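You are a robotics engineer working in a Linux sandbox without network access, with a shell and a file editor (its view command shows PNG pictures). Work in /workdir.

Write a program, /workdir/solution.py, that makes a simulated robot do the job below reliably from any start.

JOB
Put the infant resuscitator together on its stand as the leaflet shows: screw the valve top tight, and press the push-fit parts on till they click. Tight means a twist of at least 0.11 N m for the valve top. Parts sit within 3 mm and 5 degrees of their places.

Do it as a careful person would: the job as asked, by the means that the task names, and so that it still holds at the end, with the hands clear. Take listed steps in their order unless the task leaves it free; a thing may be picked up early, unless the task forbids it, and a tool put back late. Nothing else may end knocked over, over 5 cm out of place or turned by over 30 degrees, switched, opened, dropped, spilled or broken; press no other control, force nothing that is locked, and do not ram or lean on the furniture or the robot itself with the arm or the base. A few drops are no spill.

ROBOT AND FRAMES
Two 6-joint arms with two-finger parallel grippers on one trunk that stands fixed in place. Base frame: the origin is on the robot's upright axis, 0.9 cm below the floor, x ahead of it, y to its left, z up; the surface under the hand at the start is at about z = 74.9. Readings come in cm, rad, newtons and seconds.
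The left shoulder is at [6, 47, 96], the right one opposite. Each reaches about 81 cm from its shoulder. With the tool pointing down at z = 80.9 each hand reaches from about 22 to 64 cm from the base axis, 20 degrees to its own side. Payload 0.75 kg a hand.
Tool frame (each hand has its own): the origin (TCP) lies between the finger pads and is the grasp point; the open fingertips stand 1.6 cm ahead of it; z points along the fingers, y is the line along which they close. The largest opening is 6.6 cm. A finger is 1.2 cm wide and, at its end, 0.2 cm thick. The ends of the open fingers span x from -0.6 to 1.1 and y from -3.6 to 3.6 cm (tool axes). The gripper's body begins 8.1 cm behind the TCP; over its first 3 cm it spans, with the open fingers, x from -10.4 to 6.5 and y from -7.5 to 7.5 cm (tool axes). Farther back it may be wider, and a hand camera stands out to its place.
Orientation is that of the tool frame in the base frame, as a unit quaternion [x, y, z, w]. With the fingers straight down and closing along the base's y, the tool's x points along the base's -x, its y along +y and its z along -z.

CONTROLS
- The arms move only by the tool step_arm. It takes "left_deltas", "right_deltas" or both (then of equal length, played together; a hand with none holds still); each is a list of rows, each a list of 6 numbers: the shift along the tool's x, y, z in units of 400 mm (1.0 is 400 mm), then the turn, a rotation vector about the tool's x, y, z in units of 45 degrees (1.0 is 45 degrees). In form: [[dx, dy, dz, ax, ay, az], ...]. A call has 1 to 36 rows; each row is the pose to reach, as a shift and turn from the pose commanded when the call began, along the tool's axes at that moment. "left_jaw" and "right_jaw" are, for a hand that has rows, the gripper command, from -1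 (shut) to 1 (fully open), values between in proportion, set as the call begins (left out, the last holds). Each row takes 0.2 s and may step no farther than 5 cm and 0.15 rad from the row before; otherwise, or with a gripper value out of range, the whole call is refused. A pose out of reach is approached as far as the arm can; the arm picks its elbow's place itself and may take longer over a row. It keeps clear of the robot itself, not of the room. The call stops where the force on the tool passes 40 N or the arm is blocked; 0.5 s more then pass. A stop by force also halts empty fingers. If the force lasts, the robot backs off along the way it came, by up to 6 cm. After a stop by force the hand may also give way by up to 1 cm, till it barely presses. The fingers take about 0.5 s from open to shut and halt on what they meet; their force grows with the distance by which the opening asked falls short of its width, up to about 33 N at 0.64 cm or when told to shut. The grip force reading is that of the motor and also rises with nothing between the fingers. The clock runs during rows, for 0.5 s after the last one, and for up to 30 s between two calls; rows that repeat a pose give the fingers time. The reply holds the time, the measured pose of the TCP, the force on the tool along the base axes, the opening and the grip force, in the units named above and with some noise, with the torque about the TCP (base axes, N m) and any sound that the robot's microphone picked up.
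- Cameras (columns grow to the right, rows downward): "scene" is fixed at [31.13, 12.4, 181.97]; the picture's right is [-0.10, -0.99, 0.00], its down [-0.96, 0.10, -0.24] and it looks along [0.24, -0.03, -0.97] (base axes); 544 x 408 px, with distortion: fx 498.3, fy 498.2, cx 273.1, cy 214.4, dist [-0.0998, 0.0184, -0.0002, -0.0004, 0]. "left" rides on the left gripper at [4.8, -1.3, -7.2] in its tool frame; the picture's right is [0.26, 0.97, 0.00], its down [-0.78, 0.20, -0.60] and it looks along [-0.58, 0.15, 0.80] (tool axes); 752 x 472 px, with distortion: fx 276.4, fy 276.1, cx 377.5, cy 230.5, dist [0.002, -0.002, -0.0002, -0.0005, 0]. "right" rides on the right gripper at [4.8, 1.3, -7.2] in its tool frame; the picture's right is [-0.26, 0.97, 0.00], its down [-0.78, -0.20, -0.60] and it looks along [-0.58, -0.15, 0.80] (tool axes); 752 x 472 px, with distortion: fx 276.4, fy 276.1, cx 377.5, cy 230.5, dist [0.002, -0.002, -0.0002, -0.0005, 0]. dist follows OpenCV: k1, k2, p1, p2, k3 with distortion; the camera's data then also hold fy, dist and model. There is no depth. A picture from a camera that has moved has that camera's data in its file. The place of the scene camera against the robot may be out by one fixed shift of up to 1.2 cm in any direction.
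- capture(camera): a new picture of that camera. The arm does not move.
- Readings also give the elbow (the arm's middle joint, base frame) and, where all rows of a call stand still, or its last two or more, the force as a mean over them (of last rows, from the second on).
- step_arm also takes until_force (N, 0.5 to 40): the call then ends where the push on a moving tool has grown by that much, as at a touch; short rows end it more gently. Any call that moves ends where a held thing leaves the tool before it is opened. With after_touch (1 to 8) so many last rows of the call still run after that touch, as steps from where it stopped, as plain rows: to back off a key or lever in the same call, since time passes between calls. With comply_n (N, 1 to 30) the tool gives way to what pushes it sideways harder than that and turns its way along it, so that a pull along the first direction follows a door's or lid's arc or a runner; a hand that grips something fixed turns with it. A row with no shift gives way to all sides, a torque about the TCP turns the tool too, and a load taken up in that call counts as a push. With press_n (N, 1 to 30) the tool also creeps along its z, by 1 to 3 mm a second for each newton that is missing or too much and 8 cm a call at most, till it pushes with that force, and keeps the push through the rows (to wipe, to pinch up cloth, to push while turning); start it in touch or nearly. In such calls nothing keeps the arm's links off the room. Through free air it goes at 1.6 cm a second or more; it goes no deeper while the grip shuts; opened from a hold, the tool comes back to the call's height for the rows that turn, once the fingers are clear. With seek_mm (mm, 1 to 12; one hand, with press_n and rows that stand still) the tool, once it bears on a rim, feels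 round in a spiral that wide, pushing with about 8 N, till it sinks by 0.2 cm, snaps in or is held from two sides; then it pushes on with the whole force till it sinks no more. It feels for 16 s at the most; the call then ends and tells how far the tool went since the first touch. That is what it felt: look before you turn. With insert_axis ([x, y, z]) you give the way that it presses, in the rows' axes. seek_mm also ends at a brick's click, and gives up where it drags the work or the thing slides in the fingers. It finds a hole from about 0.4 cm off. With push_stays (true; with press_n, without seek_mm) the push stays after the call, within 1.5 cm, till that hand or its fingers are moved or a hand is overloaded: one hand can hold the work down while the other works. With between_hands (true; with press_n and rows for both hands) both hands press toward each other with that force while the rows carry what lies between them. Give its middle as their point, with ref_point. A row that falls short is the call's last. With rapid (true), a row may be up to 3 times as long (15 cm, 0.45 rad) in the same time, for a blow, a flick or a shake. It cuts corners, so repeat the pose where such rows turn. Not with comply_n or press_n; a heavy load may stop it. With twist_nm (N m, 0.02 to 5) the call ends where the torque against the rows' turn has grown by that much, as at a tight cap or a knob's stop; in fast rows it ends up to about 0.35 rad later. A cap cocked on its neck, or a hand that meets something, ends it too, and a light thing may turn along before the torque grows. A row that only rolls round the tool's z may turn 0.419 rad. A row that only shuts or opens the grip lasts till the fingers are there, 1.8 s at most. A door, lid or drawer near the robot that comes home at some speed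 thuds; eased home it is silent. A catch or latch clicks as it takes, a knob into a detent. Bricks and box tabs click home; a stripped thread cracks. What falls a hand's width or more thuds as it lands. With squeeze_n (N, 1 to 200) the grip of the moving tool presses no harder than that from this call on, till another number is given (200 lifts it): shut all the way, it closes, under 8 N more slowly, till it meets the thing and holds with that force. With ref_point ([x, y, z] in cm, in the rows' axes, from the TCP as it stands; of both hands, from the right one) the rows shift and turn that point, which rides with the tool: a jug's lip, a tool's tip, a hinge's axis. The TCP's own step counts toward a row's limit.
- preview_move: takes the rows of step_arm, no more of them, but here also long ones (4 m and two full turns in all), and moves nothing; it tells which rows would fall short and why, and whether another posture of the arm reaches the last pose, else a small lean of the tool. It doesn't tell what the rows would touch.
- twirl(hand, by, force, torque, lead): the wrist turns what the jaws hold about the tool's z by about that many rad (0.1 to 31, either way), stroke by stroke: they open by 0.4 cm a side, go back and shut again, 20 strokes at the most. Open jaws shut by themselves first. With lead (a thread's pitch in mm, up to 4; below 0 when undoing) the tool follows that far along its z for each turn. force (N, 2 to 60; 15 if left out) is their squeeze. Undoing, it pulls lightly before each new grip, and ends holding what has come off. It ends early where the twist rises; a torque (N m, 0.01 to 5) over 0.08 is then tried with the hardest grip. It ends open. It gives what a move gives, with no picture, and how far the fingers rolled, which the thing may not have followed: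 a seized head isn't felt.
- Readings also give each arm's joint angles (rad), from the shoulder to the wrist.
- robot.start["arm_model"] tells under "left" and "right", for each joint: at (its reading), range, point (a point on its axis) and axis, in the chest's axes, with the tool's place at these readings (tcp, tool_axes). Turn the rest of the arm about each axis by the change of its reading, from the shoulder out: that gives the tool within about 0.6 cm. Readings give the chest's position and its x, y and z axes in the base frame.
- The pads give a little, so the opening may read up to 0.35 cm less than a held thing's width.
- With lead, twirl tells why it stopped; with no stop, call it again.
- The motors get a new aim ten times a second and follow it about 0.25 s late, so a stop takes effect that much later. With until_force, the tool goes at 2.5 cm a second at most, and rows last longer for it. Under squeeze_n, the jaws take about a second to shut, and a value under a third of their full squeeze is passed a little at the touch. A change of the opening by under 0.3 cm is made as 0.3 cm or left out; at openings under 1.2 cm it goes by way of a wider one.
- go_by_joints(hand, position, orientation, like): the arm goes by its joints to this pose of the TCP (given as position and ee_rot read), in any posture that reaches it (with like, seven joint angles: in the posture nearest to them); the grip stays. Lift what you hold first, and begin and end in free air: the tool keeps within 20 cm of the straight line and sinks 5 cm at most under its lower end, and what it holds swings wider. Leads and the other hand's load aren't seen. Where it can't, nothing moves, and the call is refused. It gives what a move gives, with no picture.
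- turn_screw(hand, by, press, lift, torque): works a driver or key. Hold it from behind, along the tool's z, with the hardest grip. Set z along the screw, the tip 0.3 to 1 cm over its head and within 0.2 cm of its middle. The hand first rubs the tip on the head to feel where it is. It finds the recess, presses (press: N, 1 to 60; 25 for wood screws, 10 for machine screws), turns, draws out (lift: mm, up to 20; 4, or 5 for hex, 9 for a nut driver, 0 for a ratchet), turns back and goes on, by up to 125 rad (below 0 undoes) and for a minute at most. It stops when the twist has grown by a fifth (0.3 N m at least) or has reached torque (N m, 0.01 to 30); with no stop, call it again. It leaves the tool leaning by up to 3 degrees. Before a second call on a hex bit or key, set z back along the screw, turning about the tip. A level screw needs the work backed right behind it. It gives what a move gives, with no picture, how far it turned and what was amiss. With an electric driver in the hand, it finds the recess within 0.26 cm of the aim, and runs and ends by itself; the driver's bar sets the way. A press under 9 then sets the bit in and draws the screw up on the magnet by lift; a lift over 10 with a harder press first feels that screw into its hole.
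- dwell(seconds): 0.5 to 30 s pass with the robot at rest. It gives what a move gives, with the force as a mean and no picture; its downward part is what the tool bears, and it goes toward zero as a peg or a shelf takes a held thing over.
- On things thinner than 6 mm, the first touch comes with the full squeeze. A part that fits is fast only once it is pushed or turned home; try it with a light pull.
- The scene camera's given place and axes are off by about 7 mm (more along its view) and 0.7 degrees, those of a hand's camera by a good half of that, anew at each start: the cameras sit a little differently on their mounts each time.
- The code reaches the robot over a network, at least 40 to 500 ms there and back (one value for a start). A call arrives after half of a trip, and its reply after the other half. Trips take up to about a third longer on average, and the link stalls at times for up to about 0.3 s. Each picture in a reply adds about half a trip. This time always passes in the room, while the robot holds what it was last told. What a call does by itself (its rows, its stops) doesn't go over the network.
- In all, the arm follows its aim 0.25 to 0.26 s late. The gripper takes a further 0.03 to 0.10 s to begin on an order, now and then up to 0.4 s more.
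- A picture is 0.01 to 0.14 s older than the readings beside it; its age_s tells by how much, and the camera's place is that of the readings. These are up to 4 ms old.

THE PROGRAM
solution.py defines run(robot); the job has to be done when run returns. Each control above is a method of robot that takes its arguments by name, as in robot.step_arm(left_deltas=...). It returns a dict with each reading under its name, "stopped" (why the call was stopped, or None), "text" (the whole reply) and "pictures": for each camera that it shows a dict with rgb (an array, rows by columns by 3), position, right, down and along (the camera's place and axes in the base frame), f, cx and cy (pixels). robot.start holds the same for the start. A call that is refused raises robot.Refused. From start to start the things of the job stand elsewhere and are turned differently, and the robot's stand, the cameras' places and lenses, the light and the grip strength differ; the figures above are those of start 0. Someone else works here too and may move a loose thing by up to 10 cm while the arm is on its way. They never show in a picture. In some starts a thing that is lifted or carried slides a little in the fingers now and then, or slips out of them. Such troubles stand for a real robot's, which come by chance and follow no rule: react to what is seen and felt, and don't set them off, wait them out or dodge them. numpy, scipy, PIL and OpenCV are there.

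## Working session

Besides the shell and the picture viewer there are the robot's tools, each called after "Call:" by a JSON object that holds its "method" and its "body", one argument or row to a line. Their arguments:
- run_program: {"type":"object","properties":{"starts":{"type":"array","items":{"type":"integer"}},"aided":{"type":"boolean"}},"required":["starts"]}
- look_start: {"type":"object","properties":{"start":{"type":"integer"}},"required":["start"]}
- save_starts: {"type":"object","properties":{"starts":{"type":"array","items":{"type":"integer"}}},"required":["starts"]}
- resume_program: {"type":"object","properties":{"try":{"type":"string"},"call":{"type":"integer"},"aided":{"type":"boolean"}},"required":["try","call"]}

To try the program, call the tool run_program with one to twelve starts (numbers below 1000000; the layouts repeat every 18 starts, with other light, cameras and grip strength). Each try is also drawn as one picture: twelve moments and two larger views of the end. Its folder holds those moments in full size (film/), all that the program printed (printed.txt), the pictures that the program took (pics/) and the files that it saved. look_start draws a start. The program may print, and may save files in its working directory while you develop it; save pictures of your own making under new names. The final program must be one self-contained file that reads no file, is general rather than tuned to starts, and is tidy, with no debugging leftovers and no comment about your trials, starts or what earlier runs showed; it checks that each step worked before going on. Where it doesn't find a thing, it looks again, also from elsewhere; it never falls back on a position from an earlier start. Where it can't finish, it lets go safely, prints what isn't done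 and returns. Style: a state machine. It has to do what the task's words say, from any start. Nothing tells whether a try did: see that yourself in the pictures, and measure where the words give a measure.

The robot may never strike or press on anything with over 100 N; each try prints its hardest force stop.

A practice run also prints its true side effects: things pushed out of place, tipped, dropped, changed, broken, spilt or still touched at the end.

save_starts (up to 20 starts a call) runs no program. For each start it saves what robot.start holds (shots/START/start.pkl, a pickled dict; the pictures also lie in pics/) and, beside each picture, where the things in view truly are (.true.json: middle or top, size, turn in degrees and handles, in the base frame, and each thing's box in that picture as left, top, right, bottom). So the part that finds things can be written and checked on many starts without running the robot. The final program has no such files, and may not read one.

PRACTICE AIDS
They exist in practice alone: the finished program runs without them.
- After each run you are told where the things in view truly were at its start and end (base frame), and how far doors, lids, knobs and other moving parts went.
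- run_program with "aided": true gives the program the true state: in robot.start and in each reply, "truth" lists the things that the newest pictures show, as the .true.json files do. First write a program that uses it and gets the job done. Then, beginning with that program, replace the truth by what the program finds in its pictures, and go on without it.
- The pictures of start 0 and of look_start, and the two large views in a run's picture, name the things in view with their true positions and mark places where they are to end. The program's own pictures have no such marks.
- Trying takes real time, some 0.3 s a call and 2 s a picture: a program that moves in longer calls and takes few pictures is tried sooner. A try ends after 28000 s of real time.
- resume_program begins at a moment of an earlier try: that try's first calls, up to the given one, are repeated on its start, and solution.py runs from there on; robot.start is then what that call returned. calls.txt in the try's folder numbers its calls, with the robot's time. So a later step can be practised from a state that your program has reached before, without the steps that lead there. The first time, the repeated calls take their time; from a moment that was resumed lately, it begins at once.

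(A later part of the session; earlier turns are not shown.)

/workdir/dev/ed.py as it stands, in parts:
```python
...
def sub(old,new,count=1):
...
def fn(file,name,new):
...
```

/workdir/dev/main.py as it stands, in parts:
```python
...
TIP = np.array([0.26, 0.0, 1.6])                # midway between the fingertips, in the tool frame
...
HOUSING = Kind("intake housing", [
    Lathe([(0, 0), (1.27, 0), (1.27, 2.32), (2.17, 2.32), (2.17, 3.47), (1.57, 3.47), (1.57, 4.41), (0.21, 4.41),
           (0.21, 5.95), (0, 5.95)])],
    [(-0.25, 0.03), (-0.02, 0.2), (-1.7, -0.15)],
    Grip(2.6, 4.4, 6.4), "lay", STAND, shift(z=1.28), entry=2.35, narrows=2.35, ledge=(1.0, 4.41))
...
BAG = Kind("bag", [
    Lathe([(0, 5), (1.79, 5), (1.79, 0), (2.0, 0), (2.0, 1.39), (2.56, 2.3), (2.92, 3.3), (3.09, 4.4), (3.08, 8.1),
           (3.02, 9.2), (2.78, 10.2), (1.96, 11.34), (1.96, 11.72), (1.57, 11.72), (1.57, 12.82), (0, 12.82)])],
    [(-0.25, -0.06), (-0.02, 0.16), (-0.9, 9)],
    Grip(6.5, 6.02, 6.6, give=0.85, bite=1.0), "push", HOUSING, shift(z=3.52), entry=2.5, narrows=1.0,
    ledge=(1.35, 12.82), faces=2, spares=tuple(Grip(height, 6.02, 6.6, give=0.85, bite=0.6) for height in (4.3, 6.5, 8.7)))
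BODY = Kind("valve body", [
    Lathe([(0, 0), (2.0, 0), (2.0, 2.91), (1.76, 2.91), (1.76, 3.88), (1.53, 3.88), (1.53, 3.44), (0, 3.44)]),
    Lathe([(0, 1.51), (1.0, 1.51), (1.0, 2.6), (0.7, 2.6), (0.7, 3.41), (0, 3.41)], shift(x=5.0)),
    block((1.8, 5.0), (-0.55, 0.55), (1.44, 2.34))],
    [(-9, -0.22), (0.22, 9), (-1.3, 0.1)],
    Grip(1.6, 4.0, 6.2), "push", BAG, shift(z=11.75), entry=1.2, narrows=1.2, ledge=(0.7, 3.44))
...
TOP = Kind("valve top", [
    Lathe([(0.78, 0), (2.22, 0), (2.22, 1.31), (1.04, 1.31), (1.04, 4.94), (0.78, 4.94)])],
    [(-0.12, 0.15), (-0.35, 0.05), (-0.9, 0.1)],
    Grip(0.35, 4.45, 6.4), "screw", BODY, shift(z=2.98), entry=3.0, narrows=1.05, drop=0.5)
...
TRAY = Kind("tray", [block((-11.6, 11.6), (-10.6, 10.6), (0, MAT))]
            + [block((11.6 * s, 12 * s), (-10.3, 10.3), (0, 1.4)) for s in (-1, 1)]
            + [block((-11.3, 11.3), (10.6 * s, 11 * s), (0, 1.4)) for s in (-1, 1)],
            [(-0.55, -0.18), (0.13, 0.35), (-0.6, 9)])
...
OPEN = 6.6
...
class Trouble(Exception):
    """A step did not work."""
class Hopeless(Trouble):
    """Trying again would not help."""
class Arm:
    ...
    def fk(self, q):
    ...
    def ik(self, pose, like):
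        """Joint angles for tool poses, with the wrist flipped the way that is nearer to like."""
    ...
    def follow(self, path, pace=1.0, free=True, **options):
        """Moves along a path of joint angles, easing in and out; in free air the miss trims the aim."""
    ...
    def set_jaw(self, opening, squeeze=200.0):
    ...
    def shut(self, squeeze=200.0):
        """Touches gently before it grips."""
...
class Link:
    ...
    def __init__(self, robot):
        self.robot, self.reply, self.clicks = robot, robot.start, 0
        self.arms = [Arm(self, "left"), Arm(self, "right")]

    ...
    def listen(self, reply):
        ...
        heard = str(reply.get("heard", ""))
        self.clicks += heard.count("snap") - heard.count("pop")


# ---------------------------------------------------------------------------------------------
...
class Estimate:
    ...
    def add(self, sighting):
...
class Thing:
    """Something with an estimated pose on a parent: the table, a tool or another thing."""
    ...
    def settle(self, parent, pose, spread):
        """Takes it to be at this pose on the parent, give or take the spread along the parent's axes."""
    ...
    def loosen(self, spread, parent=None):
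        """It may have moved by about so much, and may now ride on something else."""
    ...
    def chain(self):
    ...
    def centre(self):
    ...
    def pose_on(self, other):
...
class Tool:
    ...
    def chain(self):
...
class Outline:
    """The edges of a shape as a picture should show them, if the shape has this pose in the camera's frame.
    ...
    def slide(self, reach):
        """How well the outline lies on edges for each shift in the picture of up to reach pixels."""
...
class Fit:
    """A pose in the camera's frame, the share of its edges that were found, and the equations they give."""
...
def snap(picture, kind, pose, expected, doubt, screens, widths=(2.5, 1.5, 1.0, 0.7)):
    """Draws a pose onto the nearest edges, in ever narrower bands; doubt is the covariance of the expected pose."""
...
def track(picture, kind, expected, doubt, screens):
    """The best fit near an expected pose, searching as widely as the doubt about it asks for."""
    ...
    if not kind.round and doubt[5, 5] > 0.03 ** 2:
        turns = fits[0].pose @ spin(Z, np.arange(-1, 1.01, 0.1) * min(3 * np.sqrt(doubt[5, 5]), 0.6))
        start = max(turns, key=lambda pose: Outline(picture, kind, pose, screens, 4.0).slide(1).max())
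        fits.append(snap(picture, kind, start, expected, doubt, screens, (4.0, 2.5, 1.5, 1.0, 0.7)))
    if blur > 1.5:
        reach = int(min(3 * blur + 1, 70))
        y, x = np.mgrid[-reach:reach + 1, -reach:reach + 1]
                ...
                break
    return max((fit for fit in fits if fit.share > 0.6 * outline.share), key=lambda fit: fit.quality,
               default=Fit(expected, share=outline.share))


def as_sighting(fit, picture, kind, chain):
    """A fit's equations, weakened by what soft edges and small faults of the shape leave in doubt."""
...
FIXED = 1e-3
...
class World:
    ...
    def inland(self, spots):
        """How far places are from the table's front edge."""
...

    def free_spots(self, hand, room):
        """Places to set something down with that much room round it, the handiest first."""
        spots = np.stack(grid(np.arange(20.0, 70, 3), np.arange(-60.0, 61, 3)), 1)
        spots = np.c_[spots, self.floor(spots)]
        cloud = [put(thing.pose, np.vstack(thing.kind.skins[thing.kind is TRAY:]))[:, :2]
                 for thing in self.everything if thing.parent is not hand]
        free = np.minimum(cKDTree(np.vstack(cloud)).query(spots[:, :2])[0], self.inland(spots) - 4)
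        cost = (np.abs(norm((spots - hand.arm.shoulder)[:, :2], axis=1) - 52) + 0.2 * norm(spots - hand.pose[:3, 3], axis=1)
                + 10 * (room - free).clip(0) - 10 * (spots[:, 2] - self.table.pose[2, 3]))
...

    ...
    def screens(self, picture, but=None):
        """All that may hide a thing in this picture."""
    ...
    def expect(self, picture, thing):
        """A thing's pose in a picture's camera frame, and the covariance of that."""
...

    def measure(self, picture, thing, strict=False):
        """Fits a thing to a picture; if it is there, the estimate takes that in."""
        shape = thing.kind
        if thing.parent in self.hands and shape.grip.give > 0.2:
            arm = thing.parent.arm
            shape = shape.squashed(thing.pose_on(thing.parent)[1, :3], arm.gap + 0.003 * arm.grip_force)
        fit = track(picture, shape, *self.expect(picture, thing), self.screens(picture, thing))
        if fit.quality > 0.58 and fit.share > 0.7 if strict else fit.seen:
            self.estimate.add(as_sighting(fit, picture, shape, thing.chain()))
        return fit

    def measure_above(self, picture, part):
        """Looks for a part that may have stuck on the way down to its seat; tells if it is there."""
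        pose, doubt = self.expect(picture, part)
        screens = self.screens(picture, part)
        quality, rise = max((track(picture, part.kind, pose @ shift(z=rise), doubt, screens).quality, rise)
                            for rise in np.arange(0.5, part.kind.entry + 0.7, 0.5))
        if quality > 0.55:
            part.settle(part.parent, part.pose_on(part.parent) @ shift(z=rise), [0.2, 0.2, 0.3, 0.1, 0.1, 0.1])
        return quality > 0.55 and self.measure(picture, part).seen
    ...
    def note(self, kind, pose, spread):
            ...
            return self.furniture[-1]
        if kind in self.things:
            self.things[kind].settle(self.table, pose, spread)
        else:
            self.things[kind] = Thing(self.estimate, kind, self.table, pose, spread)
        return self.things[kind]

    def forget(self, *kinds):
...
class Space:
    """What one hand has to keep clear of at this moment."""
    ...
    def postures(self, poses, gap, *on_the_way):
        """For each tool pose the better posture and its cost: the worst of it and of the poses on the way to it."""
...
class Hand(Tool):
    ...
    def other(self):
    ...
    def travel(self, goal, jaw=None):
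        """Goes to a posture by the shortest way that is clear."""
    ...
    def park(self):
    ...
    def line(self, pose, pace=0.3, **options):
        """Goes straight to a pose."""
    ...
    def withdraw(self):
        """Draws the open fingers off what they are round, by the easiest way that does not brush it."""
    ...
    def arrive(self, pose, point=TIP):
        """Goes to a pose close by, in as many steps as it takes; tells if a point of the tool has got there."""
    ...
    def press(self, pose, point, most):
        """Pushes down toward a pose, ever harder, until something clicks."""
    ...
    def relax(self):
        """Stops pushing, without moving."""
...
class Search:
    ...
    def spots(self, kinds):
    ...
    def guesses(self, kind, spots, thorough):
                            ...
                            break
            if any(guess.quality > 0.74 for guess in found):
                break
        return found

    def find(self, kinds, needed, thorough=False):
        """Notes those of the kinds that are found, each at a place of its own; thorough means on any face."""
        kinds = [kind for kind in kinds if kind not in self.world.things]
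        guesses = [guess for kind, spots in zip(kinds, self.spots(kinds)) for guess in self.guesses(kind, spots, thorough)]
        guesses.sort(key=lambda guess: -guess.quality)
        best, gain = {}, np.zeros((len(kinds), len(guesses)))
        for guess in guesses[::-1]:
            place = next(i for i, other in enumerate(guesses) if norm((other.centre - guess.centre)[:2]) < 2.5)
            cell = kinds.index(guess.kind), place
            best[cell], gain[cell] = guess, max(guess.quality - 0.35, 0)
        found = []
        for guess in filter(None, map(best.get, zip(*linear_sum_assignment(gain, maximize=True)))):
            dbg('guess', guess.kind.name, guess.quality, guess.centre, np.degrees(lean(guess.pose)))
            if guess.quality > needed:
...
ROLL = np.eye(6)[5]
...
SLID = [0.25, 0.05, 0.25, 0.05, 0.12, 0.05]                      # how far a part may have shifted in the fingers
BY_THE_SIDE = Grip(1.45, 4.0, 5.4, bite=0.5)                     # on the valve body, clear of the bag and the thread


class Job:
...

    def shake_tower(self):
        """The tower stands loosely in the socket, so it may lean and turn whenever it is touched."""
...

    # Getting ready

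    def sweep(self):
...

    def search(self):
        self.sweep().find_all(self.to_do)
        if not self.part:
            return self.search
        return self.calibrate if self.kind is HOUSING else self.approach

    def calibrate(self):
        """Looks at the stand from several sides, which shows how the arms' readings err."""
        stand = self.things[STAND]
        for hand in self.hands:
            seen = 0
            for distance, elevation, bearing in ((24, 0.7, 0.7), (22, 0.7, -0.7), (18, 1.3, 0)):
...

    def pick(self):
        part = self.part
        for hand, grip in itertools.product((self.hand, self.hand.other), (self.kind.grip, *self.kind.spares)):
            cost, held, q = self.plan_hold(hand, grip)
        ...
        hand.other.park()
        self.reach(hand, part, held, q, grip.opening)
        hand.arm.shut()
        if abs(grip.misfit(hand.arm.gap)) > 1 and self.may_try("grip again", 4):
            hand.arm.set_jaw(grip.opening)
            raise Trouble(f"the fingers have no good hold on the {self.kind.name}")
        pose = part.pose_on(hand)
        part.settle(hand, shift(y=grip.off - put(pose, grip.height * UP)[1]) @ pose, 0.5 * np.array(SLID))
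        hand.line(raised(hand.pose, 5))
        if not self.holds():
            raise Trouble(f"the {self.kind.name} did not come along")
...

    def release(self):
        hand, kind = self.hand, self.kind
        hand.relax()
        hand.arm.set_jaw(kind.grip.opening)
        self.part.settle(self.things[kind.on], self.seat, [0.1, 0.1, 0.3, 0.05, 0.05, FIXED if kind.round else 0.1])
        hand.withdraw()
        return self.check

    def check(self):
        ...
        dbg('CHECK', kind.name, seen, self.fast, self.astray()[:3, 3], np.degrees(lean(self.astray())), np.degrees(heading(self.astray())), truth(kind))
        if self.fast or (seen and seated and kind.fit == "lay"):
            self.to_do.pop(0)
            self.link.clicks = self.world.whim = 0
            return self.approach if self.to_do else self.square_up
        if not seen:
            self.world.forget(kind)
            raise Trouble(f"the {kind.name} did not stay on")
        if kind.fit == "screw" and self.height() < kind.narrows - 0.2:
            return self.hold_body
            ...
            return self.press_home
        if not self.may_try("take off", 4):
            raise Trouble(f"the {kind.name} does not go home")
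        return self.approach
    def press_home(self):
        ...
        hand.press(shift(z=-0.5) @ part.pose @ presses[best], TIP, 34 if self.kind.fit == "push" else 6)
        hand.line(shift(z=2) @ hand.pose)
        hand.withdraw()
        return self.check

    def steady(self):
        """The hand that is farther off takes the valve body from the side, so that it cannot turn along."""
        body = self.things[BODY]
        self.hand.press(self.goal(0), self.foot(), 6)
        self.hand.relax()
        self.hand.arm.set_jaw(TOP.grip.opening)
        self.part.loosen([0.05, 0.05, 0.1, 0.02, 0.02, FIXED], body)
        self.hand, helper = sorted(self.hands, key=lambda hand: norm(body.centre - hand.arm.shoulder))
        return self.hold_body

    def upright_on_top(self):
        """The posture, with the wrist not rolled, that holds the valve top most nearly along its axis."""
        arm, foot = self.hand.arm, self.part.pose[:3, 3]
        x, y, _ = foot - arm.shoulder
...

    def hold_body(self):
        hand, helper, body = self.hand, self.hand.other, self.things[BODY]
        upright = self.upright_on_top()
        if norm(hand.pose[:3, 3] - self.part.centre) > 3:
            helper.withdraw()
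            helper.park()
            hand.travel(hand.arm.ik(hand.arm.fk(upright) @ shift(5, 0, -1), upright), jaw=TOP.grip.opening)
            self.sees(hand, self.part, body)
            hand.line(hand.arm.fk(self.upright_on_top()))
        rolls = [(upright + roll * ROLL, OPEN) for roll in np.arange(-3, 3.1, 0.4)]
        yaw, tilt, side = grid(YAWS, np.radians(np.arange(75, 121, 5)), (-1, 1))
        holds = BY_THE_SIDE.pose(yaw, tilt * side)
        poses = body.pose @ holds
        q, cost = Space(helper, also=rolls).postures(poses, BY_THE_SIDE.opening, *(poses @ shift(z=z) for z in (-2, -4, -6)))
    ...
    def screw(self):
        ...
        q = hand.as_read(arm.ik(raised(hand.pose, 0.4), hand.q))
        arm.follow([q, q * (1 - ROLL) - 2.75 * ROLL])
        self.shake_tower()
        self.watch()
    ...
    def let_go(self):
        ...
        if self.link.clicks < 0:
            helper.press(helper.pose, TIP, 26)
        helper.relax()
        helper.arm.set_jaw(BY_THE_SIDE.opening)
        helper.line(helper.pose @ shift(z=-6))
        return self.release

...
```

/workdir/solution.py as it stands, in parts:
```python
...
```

View /workdir/view/a.png

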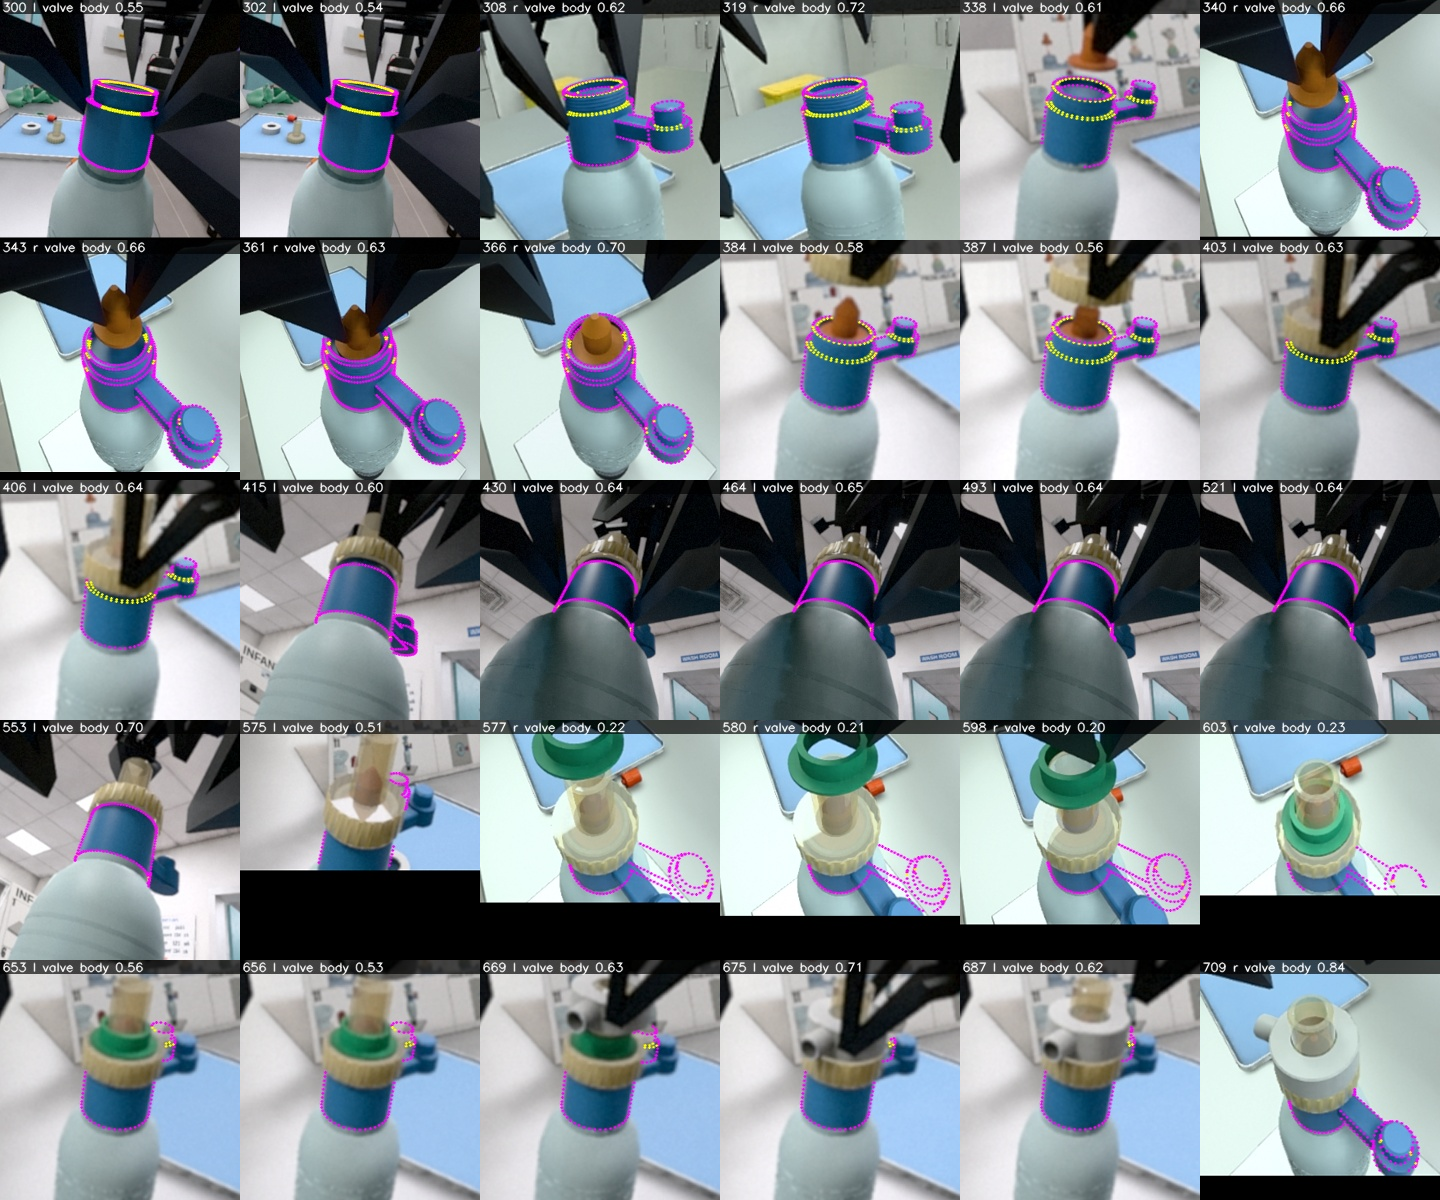

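```bash
cd /workdir; cat dev/seen.py; cat dev/ed.py; cat dev/cfg.py; cat build.py; df -h /workdir | tail -1; ls runs | wc -l
```

```text
"recorded measurements"
import sys;sys.path.insert(0,'/workdir/dev')
import main,lib,pickle,glob
from main import *
np.set_printoptions(precision=2,suppress=True,linewidth=220)
KINDS={k.name:k for k in vars(main).values() if isinstance(k,Kind)}
def each(p):
    f=open(p,'rb')
    while True:
        try: yield pickle.load(f)
        except EOFError: return
class Cam:
    parent=True
    def chain(s):return ()
def records(run,want=lambda r:True):
    R=list(each(f'/workdir/runs/{run}/seen.pkl'));E=np.median([r['err'] for r in R if r['err'] is not None and r['q']>.6 and r['n']>60] or [[0,0,0]],0)
    by=collections.defaultdict(list)
    for r in R:
        r['run']=run;r['off']=norm(r['err']-E) if r['err'] is not None else np.nan
        if want(r):by[r['n']].append(r)
    for n,name,kw,o in each(f'/workdir/runs/{run}/log.pkl'):
        if n in by:
            p=o['pictures'][by[n][0]['cam']];p['rgb']=lib.rgb(p);pic=Picture(p,Cam(),by[n][0]['white'])
            for r in by[n]:
                k=KINDS[r['kind']];r['shape']=k if r['squash'] is None else Kind(k.name,[Lathe(k.solids[0].a,r['squash'])],k.colour)
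                r['scr']=[(KINDS[s].solids if isinstance(s,str) else s,e) for s,e in r['scr']]
                yield pic,r
def overlay(pic,kind,pose,screens,text,size=240):
    o=Outline(pic,kind,pose,screens,3.);cc=put(pose,kind.centre);c=pic.pixels(cc);h=max(kind.size*pic.f/max(cc[2],3)*1.15,16)
    im,M=lib.crop((255*(pic.rgb/255)**.75).astype(np.uint8),c,h,size)
    for p,w in zip(o.pixels@M[:,:2].T+M[:,2],o.weights): cv2.circle(im,tuple(int(v) for v in np.rint(p*8)),6,(255,0,255) if w>.3 else (255,255,0),-1,cv2.LINE_AA,3)
    im=im[::-1,::-1].copy();im[:14]//=3;cv2.putText(im,text,(2,11),0,.4,(255,255,255),1,cv2.LINE_AA);return im[...,::-1]
def sheet(I,n=6):
    I=list(I);n=min(n,len(I))
    while len(I)%n:I.append(I[0]*0)
    cv2.imwrite('/workdir/view/a.png',np.vstack([np.hstack(I[i:i+n]) for i in range(0,len(I),n)]))
import re,glob
def sub(old,new,count=1):
    F=[f for f in glob.glob('/workdir/src/?_*.py')+['/workdir/dev/harness.py'] if old in open(f).read()]
    assert len(F)==1,(F,old);s=open(F[0]).read();assert count==0 or s.count(old)==count,(s.count(old),old);open(F[0],'w').write(s.replace(old,new))
def fn(file,name,new):
    "replace a def (with its decorators) in src/<file>_*.py"
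    f=glob.glob(f'/workdir/src/{file}_*.py')[0];L=open(f).read().split('\n')
    I=[i for i,l in enumerate(L) if re.match(rf'\s*(def|class) {name}\b',l)];assert len(I)==1,(name,I)
    i=I[0];ind=len(L[i])-len(L[i].lstrip());j=i+1
    while j<len(L) and (not L[j].strip() or len(L[j])-len(L[j].lstrip())>ind):j+=1
    if new.strip():
        while not L[j-1].strip():j-=1
    while L[i-1].strip().startswith('@'):i-=1
    open(f,'w').write('\n'.join(L[:i]+(new.strip('\n').split('\n') if new.strip() else [])+L[j:]))
from harness import *
RESUME=None
def stop(job,name): return name=='recover' and job.tries['recover',len(job.to_do)]>3
import glob,sys
src=''.join(open(f).read() for f in sorted(glob.glob('/workdir/src/?_*.py')))
open('/workdir/dev/main.py','w').write(src)
if 'final' in sys.argv: open('/workdir/solution.py','w').write(src)
else: open('/workdir/solution.py','w').write("import sys; sys.path.insert(0,'/workdir/dev')\nfrom harness import run\n")
print(src.count('\n'),'lines')
/dev/vda        252G   17G   65G  21% /
86
```

```bash
cd /workdir; awk '/STATE approach face mask/{f=1} f' runs/030_start56/log.txt | grep "mask\|STATE\|PRINT" | cut -c1-170 | head -50; grep -A12 "STATE pick bag" runs/030_start78/log.txt | grep "jaw\|PRINT\|hold" | cut -c1-160
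```

```text
709 STATE approach face mask t 1497 cpu 202
711    see right face mask q 0.40 sh 1.00 d 21 moved [0. 0. 0.] err [ 0.45  0.29 -0.67] tilt 0.0/19
711    dbg guess face mask 0.48 [ 28.51 -42.44  76.63] 0.0
711    found face mask [ 28.51 -42.44  76.63] tilt 0 true [27.8, -42.8, 77.3] 19
711    see right face mask q 0.40 sh 1.00 d 21 moved [0. 0. 0.] err [ 0.71  0.36 -0.67] tilt 0.0/19
711 STATE pick face mask t 1506 cpu 203
713    see right face mask q 0.39 sh 1.00 d 18 moved [-0.3  -0.07  0.01] err [ 0.42  0.29 -0.66] tilt 0.0/19
715    see right face mask q 0.33 sh 1.00 d 15 moved [0. 0. 0.] err [ 0.42  0.29 -0.66] tilt 0.0/19
715 PRINT pick: the face mask is no longer where it was
715 STATE recover face mask t 1514 cpu 204
725 STATE approach face mask t 1543 cpu 204
727    see right face mask q 0.42 sh 1.00 d 21 moved [0. 0. 0.] err [ 0.42  0.29 -0.66] tilt 0.0/19
727    dbg guess face mask 0.42 [ 28.06 -42.59  76.63] 0.0
727 STATE approach face mask t 1548 cpu 206
727 STATE search face mask t 1548 cpu 206
751    dbg guess face mask 0.52 [ 28.21 -42.49  76.63] 0.0
751    dbg guess face mask 0.52 [ 28.21 -42.49  76.64] 0.0
751    found face mask [ 28.21 -42.49  76.64] tilt 0 true [27.8, -42.8, 77.3] 19
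751    see right face mask q 0.59 sh 0.57 d 42 moved [0. 0. 0.] err [ 0.41  0.31 -0.66] tilt 0.0/19
751    see right face mask q 0.60 sh 1.00 d 46 moved [-0.    0.01  0.  ] err [ 0.41  0.33 -0.66] tilt 0.0/19
751    see scene face mask q 0.52 sh 1.00 d 135 moved [0. 0. 0.] err [ 0.41  0.33 -0.66] tilt 0.0/19
751 STATE approach face mask t 1599 cpu 232
753    see right face mask q 0.36 sh 1.00 d 21 moved [0. 0. 0.] err [ 0.41  0.33 -0.66] tilt 0.0/19
753    dbg guess face mask 0.35 [ 28.11 -42.34  76.64] 0.0
753 STATE approach face mask t 1629 cpu 233
753 STATE search face mask t 1629 cpu 233
777    dbg guess face mask 0.4 [ 28.21 -42.49  76.64] 0.0
777    dbg guess face mask 0.39 [ 28.21 -42.49  76.63] 0.0
777 STATE search face mask t 1680 cpu 257
800    dbg guess face mask 0.45 [ 28.21 -42.49  76.64] 0.0
800    dbg guess face mask 0.45 [ 28.21 -42.49  76.64] 0.0
800    found face mask [ 28.21 -42.49  76.64] tilt 0 true [27.8, -42.8, 77.3] 19
800    see right face mask q 0.72 sh 0.05 d 43 moved [0. 0. 0.] err [ 0.41  0.31 -0.66] tilt 0.0/19
800    see right face mask q 0.63 sh 1.00 d 44 moved [-0.03 -0.02 -0.  ] err [ 0.38  0.3  -0.66] tilt 0.0/19
800    see left face mask q 0.00 sh 0.04 d 69 moved [0. 0. 0.] err [ 0.38  0.3  -0.66] tilt 0.0/19
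800    see scene face mask q 0.55 sh 1.00 d 135 moved [0. 0. 0.] err [ 0.38  0.3  -0.66] tilt 0.0/19
800 STATE approach face mask t 1752 cpu 283
802    see right face mask q 0.46 sh 1.00 d 24 moved [0. 0. 0.] err [ 0.38  0.3  -0.66] tilt 0.0/19
802    dbg guess face mask 0.33 [ 28.16 -42.64  76.64] 0.0
802 STATE search face mask t 1785 cpu 285
826    dbg guess face mask 0.34 [ 28.21 -42.39  76.63] 0.0
826 STATE search face mask t 1841 cpu 313
849    dbg guess face mask 0.11 [50.41  7.56 76.63] 0.0
849    dbg guess face mask 0.34 [ 28.21 -42.49  76.64] 0.0
849 STATE search face mask t 1913 cpu 339
872    dbg guess face mask 0.36 [ 28.21 -42.49  76.64] 0.0
872    dbg guess face mask 0.36 [ 28.21 -42.49  76.64] 0.0
872 STATE search face mask t 1984 cpu 365
895    dbg guess face mask 0.32 [ 28.21 -42.49  76.64] 0.0
895 STATE search face mask t 2055 cpu 388
228    dbg hold left 4.52 90.0 0.5 [-0.28  1.1   0.74  0.01  0.78 -1.59]
238    jaw left (0, 6) gap 5.97 force 6.5
239    jaw left (0, 200.0) gap 5.89 force 30.9
240    jaw left (6.6,) gap 6.61 force 0.0
240 PRINT pick: the fingers have no good hold on the bag
251    dbg hold left 3.9 85.0 0.5 [-0.25  1.1   0.73 -0.14  0.79 -1.46]
258    jaw left (0, 6) gap 5.7 force 6.4
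259    jaw left (0, 200.0) gap 4.94 force 30.3
```

```bash
cd /workdir; cat > /tmp/e1.py <<'EOF'
import sys;sys.path.insert(0,'/workdir/dev')
from ed import *
# --- turn search
sub('''        turns = fits[0].pose @ spin(Z, np.arange(-1, 1.01, 0.1) * min(3 * np.sqrt(doubt[5, 5]), 0.6))
        start = max(turns, key=lambda pose: Outline(picture, kind, pose, screens, 4.0).slide(1).max())
        fits.append(snap(picture, kind, start, expected, doubt, screens, (4.0, 2.5, 1.5, 1.0, 0.7)))
''','''        turns = fits[0].pose @ spin(Z, np.arange(-1, 1.01, 0.1) * min(3 * np.sqrt(doubt[5, 5]), 0.6))
        start = max((Outline(picture, kind, pose, screens, 4.0) for pose in turns),
                    key=lambda turned: (turned.slide(1).max() - 0.2) * turned.weights.sum())
        fits.append(snap(picture, kind, start.pose, expected, doubt, screens, (4.0, 2.5, 1.5, 1.0, 0.7)))
''')
sub('''    return max((fit for fit in fits if fit.share > 0.6 * outline.share), key=lambda fit: fit.quality,
               default=Fit(expected, share=outline.share))
''','''    return max((fit for fit in fits if fit.share > 0.6 * outline.share), default=Fit(expected, share=outline.share),
               key=lambda fit: fit.quality - 0.012 * (not kind.round) * between(expected, fit.pose)[5] ** 2 / doubt[5, 5])
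''')
sub('''        fit = track(picture, shape, *self.expect(picture, thing), self.screens(picture, thing))
        if fit.quality > 0.58''','''        (pose, doubt), screens = self.expect(picture, thing), self.screens(picture, thing)
        fit = track(picture, shape, pose, doubt, screens)
        if shape is BODY and thing.parent is self.things.get(BAG) and fit.share > 0.2 and fit.quality < 0.45:
            turned = track(picture, shape, pose, doubt + np.diag([0, 0, 0, 0, 0, 0.2 ** 2]), screens)
            if turned.quality > 0.6 and turned.share > 0.2:
                thing.loosen([0.02, 0.02, 0.02, 0.005, 0.005, 0.2])
                fit = turned
        if fit.quality > 0.58''')
EOF
python /tmp/e1.py; python build.py; cd dev; cat > q7.py <<'EOF'
from seen import *
I=[];N=0
for run in sys.argv[1:]:
    run=run.split('/')[-1]
    for pic,r in records(run,lambda r:r['kind'] in('valve body','exhaust diverter')):
        N+=1;k=r['shape'];f=track(pic,k,r['exp'],r['doubt'],r['scr']);w=''
        if k is BODY and not r['held'] and not r['loose'] and f.share>.2 and f.quality<.45:
            g=track(pic,k,r['exp'],r['doubt']+np.diag([0,0,0,0,0,.04]),r['scr'])
            if g.quality>.6 and g.share>.2:f=g;w='WIDE'
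        d=np.degrees(between(r['pose'],f.pose)[5])
        if abs(d)>4 and (f.seen or r['q']>.38):
            print(run,r['n'],r['kind'],r['state'],'old %.0f q%.2f new %.0f q%.2f'%(np.degrees(between(r['exp'],r['pose'])[5]),r['q'],np.degrees(between(r['exp'],f.pose)[5]),f.quality),w)
            I+=[overlay(pic,k,r['pose'],r['scr'],'%s %d old'%(run[-2:],r['n']),180),overlay(pic,k,f.pose,r['scr'],'new '+w,180)]
print(N);sheet(I[:56],8)
EOF
time python q7.py ../runs/030_*
```

```text
2292 lines
030_start56 430 valve body screw old 18 q0.64 new 0 q0.60 
030_start56 554 valve body check old 0 q0.24 new -25 q0.83 WIDE
030_start56 598 valve body insert old -0 q0.20 new -26 q0.78 WIDE
030_start56 654 valve body align old -0 q0.24 new -22 q0.83 WIDE
030_start56 657 valve body align old -0 q0.22 new -21 q0.82 WIDE
030_start56 670 valve body insert old -0 q0.25 new -19 q0.81 WIDE
030_start56 675 valve body insert old 3 q0.71 new -19 q0.69 
030_start56 676 valve body insert old -0 q0.26 new -21 q0.82 WIDE
030_start56 688 valve body check old -0 q0.26 new -22 q0.84 WIDE
030_start61 1302 exhaust diverter align old 9 q0.39 new -3 q0.37 
030_start65 450 valve body screw old 10 q0.62 new 0 q0.62 
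030_start68 745 valve body align old 0 q0.00 new -11 q0.71 
030_start69 587 valve body hold_body old 15 q0.72 new 1 q0.69 
030_start69 597 valve body screw old 2 q0.53 new -13 q0.64 
030_start69 684 valve body screw old 7 q0.68 new -0 q0.56 
030_start69 718 valve body check old -0 q0.20 new -30 q0.79 WIDE
030_start69 756 valve body check old 0 q0.17 new -22 q0.67 WIDE
030_start78 251 valve body approach old 25 q0.39 new -3 q0.39 
1684
real	3m7.711s
user	3m2.418s
sys	0m5.112s
```

View /workdir/view/a.png

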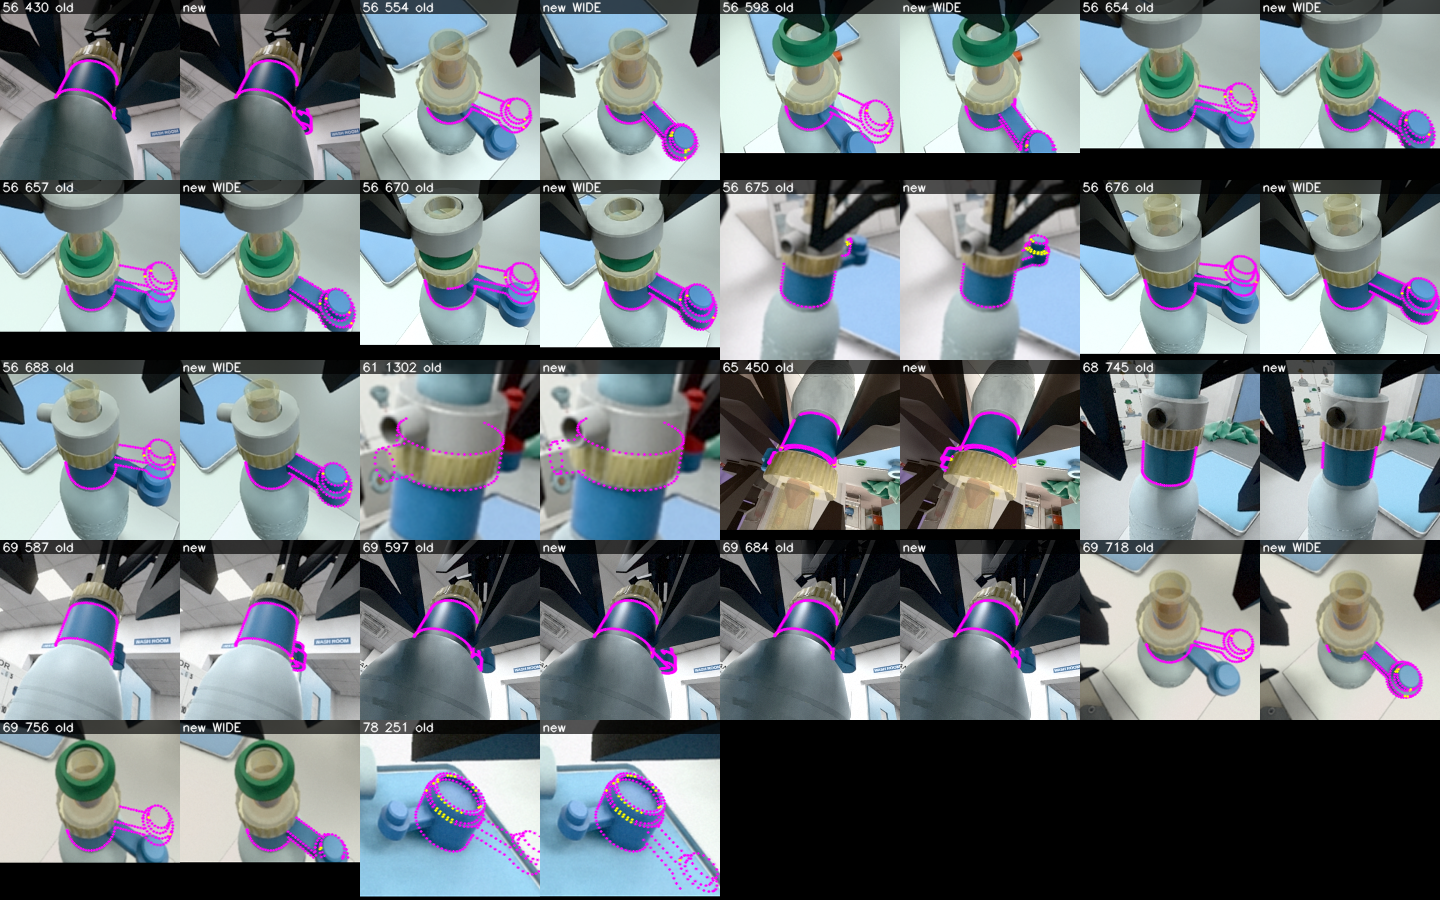

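```bash
cd /workdir; cat > /tmp/e2.py <<'EOF'
import sys;sys.path.insert(0,'/workdir/dev')
from ed import *
fn('f','measure','''
    def measure(self, picture, thing, strict=False):
        """Fits a thing to a picture; if it is there, the estimate takes that in."""
        shape = thing.kind
        if thing.parent in self.hands and shape.grip.give > 0.2:
            arm = thing.parent.arm
            shape = shape.squashed(thing.pose_on(thing.parent)[1, :3], arm.gap + 0.003 * arm.grip_force)
        (pose, doubt), screens = self.expect(picture, thing), self.screens(picture, thing)
        fit = track(picture, shape, pose, doubt, screens)
        may_have_turned = shape is BODY and thing.parent is self.things.get(BAG)
        if may_have_turned and fit.share > 0.2 and fit.quality < 0.55:
            turned = track(picture, shape, pose, doubt + np.diag([0, 0, 0, 0, 0, 0.2 ** 2]), screens)
            if turned.quality > max(fit.quality + 0.2, 0.6) and turned.share > 0.2:
                thing.loosen([0.02, 0.02, 0.02, 0.005, 0.005, 0.2])
                fit = turned
        if fit.quality > 0.58 and fit.share > 0.7 if strict else fit.seen:
            self.estimate.add(as_sighting(fit, picture, shape, thing.chain()))
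        return fit
''')
fn('h','shake_tower','''
    def shake_tower(self, turn=0.1):
        """The tower stands loosely in the socket, so it may lean and turn whenever it is touched."""
        if HOUSING not in self.to_do:
            self.things[HOUSING].loosen([0.05, 0.05, 0.03, 0.008, 0.008, FIXED if BODY in self.to_do else turn])

    def expect_on_seat(self):
        spread = [0.1, 0.1, 0.3, 0.05, 0.05, FIXED if self.kind.round else 0.1]
        self.world.place(self.kind, self.things[self.kind.on], self.seat, spread)
''')
sub('''        arm.follow([q, q * (1 - ROLL) - 2.75 * ROLL])
        self.shake_tower()''','''        arm.follow([q, q * (1 - ROLL) - 2.75 * ROLL])
        self.shake_tower(FIXED)''')
sub('''        if kind in self.things:
            self.things[kind].settle(self.table, pose, spread)
        else:
            self.things[kind] = Thing(self.estimate, kind, self.table, pose, spread)
        return self.things[kind]
''','''        return self.place(kind, self.table, pose, spread)

    def place(self, kind, parent, pose, spread):
        if kind in self.things:
            self.things[kind].settle(parent, pose, spread)
        else:
            self.things[kind] = Thing(self.estimate, kind, parent, pose, spread)
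        return self.things[kind]
''')
fn('h','release','''
    def release(self):
        self.hand.relax()
        self.hand.arm.set_jaw(self.kind.grip.opening)
        self.expect_on_seat()
        self.hand.withdraw()
        return self.check
''')
sub('''        hand.line(shift(z=2) @ hand.pose)
        hand.withdraw()
        return self.check
''','''        hand.line(shift(z=2) @ hand.pose)
        hand.withdraw()
        self.expect_on_seat()
        return self.check

    def mend(self):
        """A joint has popped loose: presses the bag and the valve body down again, until one of them clicks."""
        hand, clicks = self.hand, self.link.clicks
        hand.other.park()
        for kind in (BAG, BODY):
            if kind not in self.to_do and self.link.clicks <= clicks:
                self.take_by_the_side(hand, self.things[kind])
                hand.press(hand.pose, TIP, 30)
                self.leave_by_the_side(hand, self.things[kind])
        hand.view(self.part.centre, 16, 0.7)
        return self.check
''')
fn('h','search','''
    def search(self):
        """Looks for the loose parts on the table; one that was lost over the tower may also have fallen onto its seat."""
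        self.sweep().find_all(self.to_do)
        if self.part:
            return self.calibrate if self.kind is HOUSING else self.approach
        if self.seat is None:
            return self.search
        self.expect_on_seat()
        return self.check
''')
sub('''            self.link.clicks = self.world.whim = 0
            return self.approach if self.to_do else self.square_up
        if not seen:
            self.world.forget(kind)
            raise Trouble(f"the {kind.name} did not stay on")
''','''            self.seat, self.link.clicks, self.link.pops, self.world.whim = None, 0, 0, 0
            return self.approach if self.to_do else self.square_up
        if not seen:
            self.world.forget(kind)
            raise Trouble(f"the {kind.name} did not stay on")
''')
sub('''        if self.fast or (seen and seated and kind.fit == "lay"):
''','''        popped = self.link.pops and self.link.clicks < (kind.fit == "push")
        if popped and self.may_try("mend", 2):
            return self.mend
        if not popped and (self.fast or (seen and seated and kind.fit == "lay")):
''')
sub('''        if not self.may_try("take off", 4):
''','''        if popped:
            raise Hopeless("a joint has come loose and does not click home again")
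        if not self.may_try("take off", 4):
''')
sub('self.robot, self.reply, self.clicks = robot, robot.start, 0','self.robot, self.reply, self.clicks, self.pops = robot, robot.start, 0, 0')
sub('''        self.clicks += heard.count("snap") - heard.count("pop")
''','''        self.clicks += heard.count("snap") - heard.count("pop")
        self.pops += heard.count("pop")
''')
sub('''BY_THE_SIDE = Grip(1.45, 4.0, 5.4, bite=0.5)                     # on the valve body, clear of the bag and the thread
''','''BY_THE_SIDE = {BAG: Grip(9.7, 5.8, 6.6, give=0.5, bite=0.5),     # where it narrows, so that it cannot slide up
               BODY: Grip(1.45, 4.0, 5.4, bite=0.5)}             # clear of the bag and the thread
''')
fn('h','hold_body','''
    def hold_body(self):
        hand, helper, body = self.hand, self.hand.other, self.things[BODY]
        upright = self.upright_on_top()
        if norm(hand.pose[:3, 3] - self.part.centre) > 3:
            helper.withdraw()
            helper.park()
            hand.travel(hand.arm.ik(hand.arm.fk(upright) @ shift(5, 0, -1), upright), jaw=TOP.grip.opening)
            self.sees(hand, self.part, body)
            hand.line(hand.arm.fk(self.upright_on_top()))
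        self.take_by_the_side(helper, body, [(upright + roll * ROLL, OPEN) for roll in np.arange(-3, 3.1, 0.4)])
        return self.screw
''')
sub('''    # Getting ready
''','''    def take_by_the_side(self, hand, thing, also=()):
        """Grips a part of the tower with the fingers about level, clear also of these postures of the other arm."""
        grip, name = BY_THE_SIDE[thing.kind], thing.kind.name
        yaw, tilt, side = grid(YAWS, np.radians(np.arange(75, 121, 5)), (-1, 1))
        holds = grip.pose(yaw, tilt * side)
        poses = thing.pose @ holds
        q, cost = Space(hand, also=also).postures(poses, grip.opening, *(poses @ shift(z=z) for z in (-2, -4, -6)))
        if np.isinf(cost.min()):
            raise Trouble(f"the {name} cannot be held")
        held, q = holds[cost.argmin()], q[cost.argmin()]
        hand.travel(hand.arm.ik(thing.pose @ held @ shift(z=-6), q), jaw=grip.opening)
        self.shake_tower(FIXED)
        for back in (2.5, 0):
            if not self.sees(hand, thing):
                raise Trouble(f"the {name} is no longer where it was")
            hand.line(thing.pose @ held @ shift(z=-back), 0.2)
        hand.arrive(thing.pose @ held)
        hand.arm.shut()
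        if abs(grip.misfit(hand.arm.gap)) > 2:
            raise Trouble(f"the fingers missed the {name}")

    @staticmethod
    def leave_by_the_side(hand, thing):
        hand.relax()
        hand.arm.set_jaw(BY_THE_SIDE[thing.kind].opening)
        hand.line(hand.pose @ shift(z=-6))

    # Getting ready
''')
sub('''            helper.press(helper.pose, TIP, 26)
        helper.relax()
        helper.arm.set_jaw(BY_THE_SIDE.opening)
        helper.line(helper.pose @ shift(z=-6))
''','''            helper.press(helper.pose, TIP, 26)
        self.leave_by_the_side(helper, self.things[BODY])
''')
# --- ring
sub('self.may_try("grip again", 4)','self.may_try("grip again", 2)',2)
sub('''        self.reach(hand, part, held, q, grip.opening)
        hand.arm.shut()
''','''        self.reach(hand, part, held, q, grip.opening)
        if grip.off:
            hand.arm.set_jaw(grip.width + 0.05)
        hand.arm.shut()
''')
sub('''        hand.line(raised(hand.pose, 5))
        if not self.holds():''','''        against = self.world.footprints(hand)
        against = against[norm(against - part.centre[:2], axis=1) < self.kind.size + 0.5]
        if self.kind.fit == "lay" and len(against):
            hand.line(shift(*0.6 * unit(part.centre[:2] - against.mean(0)), 0.15) @ hand.pose, 0.1, free=False)
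        hand.line(raised(hand.pose, 5))
        if not self.holds():''')
sub('''    def pick(self):
''','''    def pick(self):
        """Grips the part and lifts it; a thin flange is first drawn away from whatever it could catch under."""
''')
sub('''        cloud = [put(thing.pose, np.vstack(thing.kind.skins[thing.kind is TRAY:]))[:, :2]
                 for thing in self.everything if thing.parent is not hand]
        free = np.minimum(cKDTree(np.vstack(cloud)).query(spots[:, :2])[0], self.inland(spots) - 4)
''','''        free = np.minimum(cKDTree(self.footprints(hand)).query(spots[:, :2])[0], self.inland(spots) - 4)
''')
sub('''    def free_spots(self, hand, room):
''','''    def footprints(self, hand):
        """Points of the table that are taken up by the trays' sides and all things but what this hand holds."""
        return np.vstack([put(thing.pose, np.vstack(thing.kind.skins[thing.kind is TRAY:]))[:, :2]
                          for thing in self.everything if thing.parent is not hand])

    def free_spots(self, hand, room):
''')
# --- leaning
sub('''            if any(guess.quality > 0.74 for guess in found):
                break
        return found
''','''            if any(guess.quality > 0.74 for guess in found):
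                break
        best = max(found, key=lambda guess: guess.quality, default=None)
        if best and best.quality < 0.58 and len(self.pictures) == 1:
            found.append(self.leaning(best))
        return found

    def leaning(self, guess):
        """A part that fits a close picture poorly may lean on something: the best guess with it tipped a little."""
        picture, kind = self.pictures[0], guess.kind
        tips = [change([0, 0, 0.4, 0.3 * np.cos(bearing), 0.3 * np.sin(bearing), 0]) for bearing in np.arange(8) * np.pi / 4]
        starts = inv(picture.pose) @ shift(*guess.centre) @ tips @ shift(*-guess.centre) @ guess.pose
        doubt, screens = np.diag([0.3] * 3 + [0.15] * 3) ** 2, self.world.screens(picture)
        fit = max((track(picture, kind, start, doubt, screens) for start in starts), key=lambda fit: fit.quality)
        pose = picture.pose @ fit.pose
        return Guess(fit.quality - 0.15, kind, pose, put(pose, kind.centre))
''')
EOF
python /tmp/e2.py; python build.py; sed -n 1,75p src/a_geometry.py; cat dev/replay.py
```

```text
2354 lines
"""Puts the infant resuscitator together on its stand.

Lengths are in cm, angles in rad.  A pose is a 4 x 4 matrix; a small change of a pose is six numbers,
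a shift and then a rotation vector.  The state machine is the class Job at the end of the file.
"""
import collections
import functools
import itertools
from dataclasses import dataclass

import cv2
import numpy as np
from scipy.optimize import linear_sum_assignment
from scipy.spatial import ConvexHull, cKDTree
from scipy.spatial.transform import Rotation


# ---------------------------------------------------------------------------------------------
# Geometry
# ---------------------------------------------------------------------------------------------

X, Y, Z = 0, 1, 2
UP = np.array([0.0, 0.0, 1.0])
norm = np.linalg.norm


def unit(v):
    v = np.asarray(v, float)
    return v / np.maximum(norm(v, axis=-1, keepdims=True), 1e-12)


def shift(x=0.0, y=0.0, z=0.0):
    """Pure shifts; arrays give arrays of poses."""
    by = np.stack(np.broadcast_arrays(x, y, z), -1)
    pose = np.tile(np.eye(4), by.shape[:-1] + (1, 1))
    pose[..., :3, 3] = by
    return pose


def spin(axis, angle):
    """Pure turns about one of the axes; an array gives an array of poses."""
    i, j = (axis + 1) % 3, (axis + 2) % 3
    pose = np.zeros(np.shape(angle) + (4, 4))
    pose[..., axis, axis] = pose[..., 3, 3] = 1
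    pose[..., i, i] = pose[..., j, j] = np.cos(angle)
    pose[..., j, i] = np.sin(angle)
    pose[..., i, j] = -pose[..., j, i]
    return pose


def inv(pose):
    back = np.eye(4)
    back[:3, :3] = pose[:3, :3].T
    back[:3, 3] = -pose[:3, 3] @ pose[:3, :3]
    return back


def put(pose, points):
    """Points given in a pose's frame, in the frame that the pose is given in."""
    return np.asarray(points, float) @ pose[:3, :3].T + pose[:3, 3]


def change(six):
    pose = np.eye(4)
    pose[:3, :3] = cv2.Rodrigues(np.array(six[3:], float))[0]
    pose[:3, 3] = six[:3]
    return pose


def between(a, b):
    """The change, in a's axes, that leads from pose a to pose b."""
    step = inv(a) @ b
    return np.r_[step[:3, 3], Rotation.from_matrix(step[:3, :3]).as_rotvec()]


"replay.py RUN: runs the present code on a run's recorded replies, in /tmp/replay/RUN"
import sys,os;sys.path.insert(0,'/workdir/dev');d='/tmp/replay/'+sys.argv[1];os.makedirs(d,exist_ok=True);os.chdir(d)
from harness import *
class R:
    Refused=KeyError
    def __init__(s): s.f=open(f'/workdir/runs/{sys.argv[1]}/log.pkl','rb');s.n=0;s.start=s.next('start')
    def next(s,want):
        _,name,_,o=pickle.load(s.f);s.n+=1;assert name==want,(s.n,name,want)
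        for p in o['pictures'].values():p['rgb']=lib.rgb(p)
        return o
    def __getattr__(s,name): return lambda **k:s.next(name)
r=R();run(r,rec=r)
```

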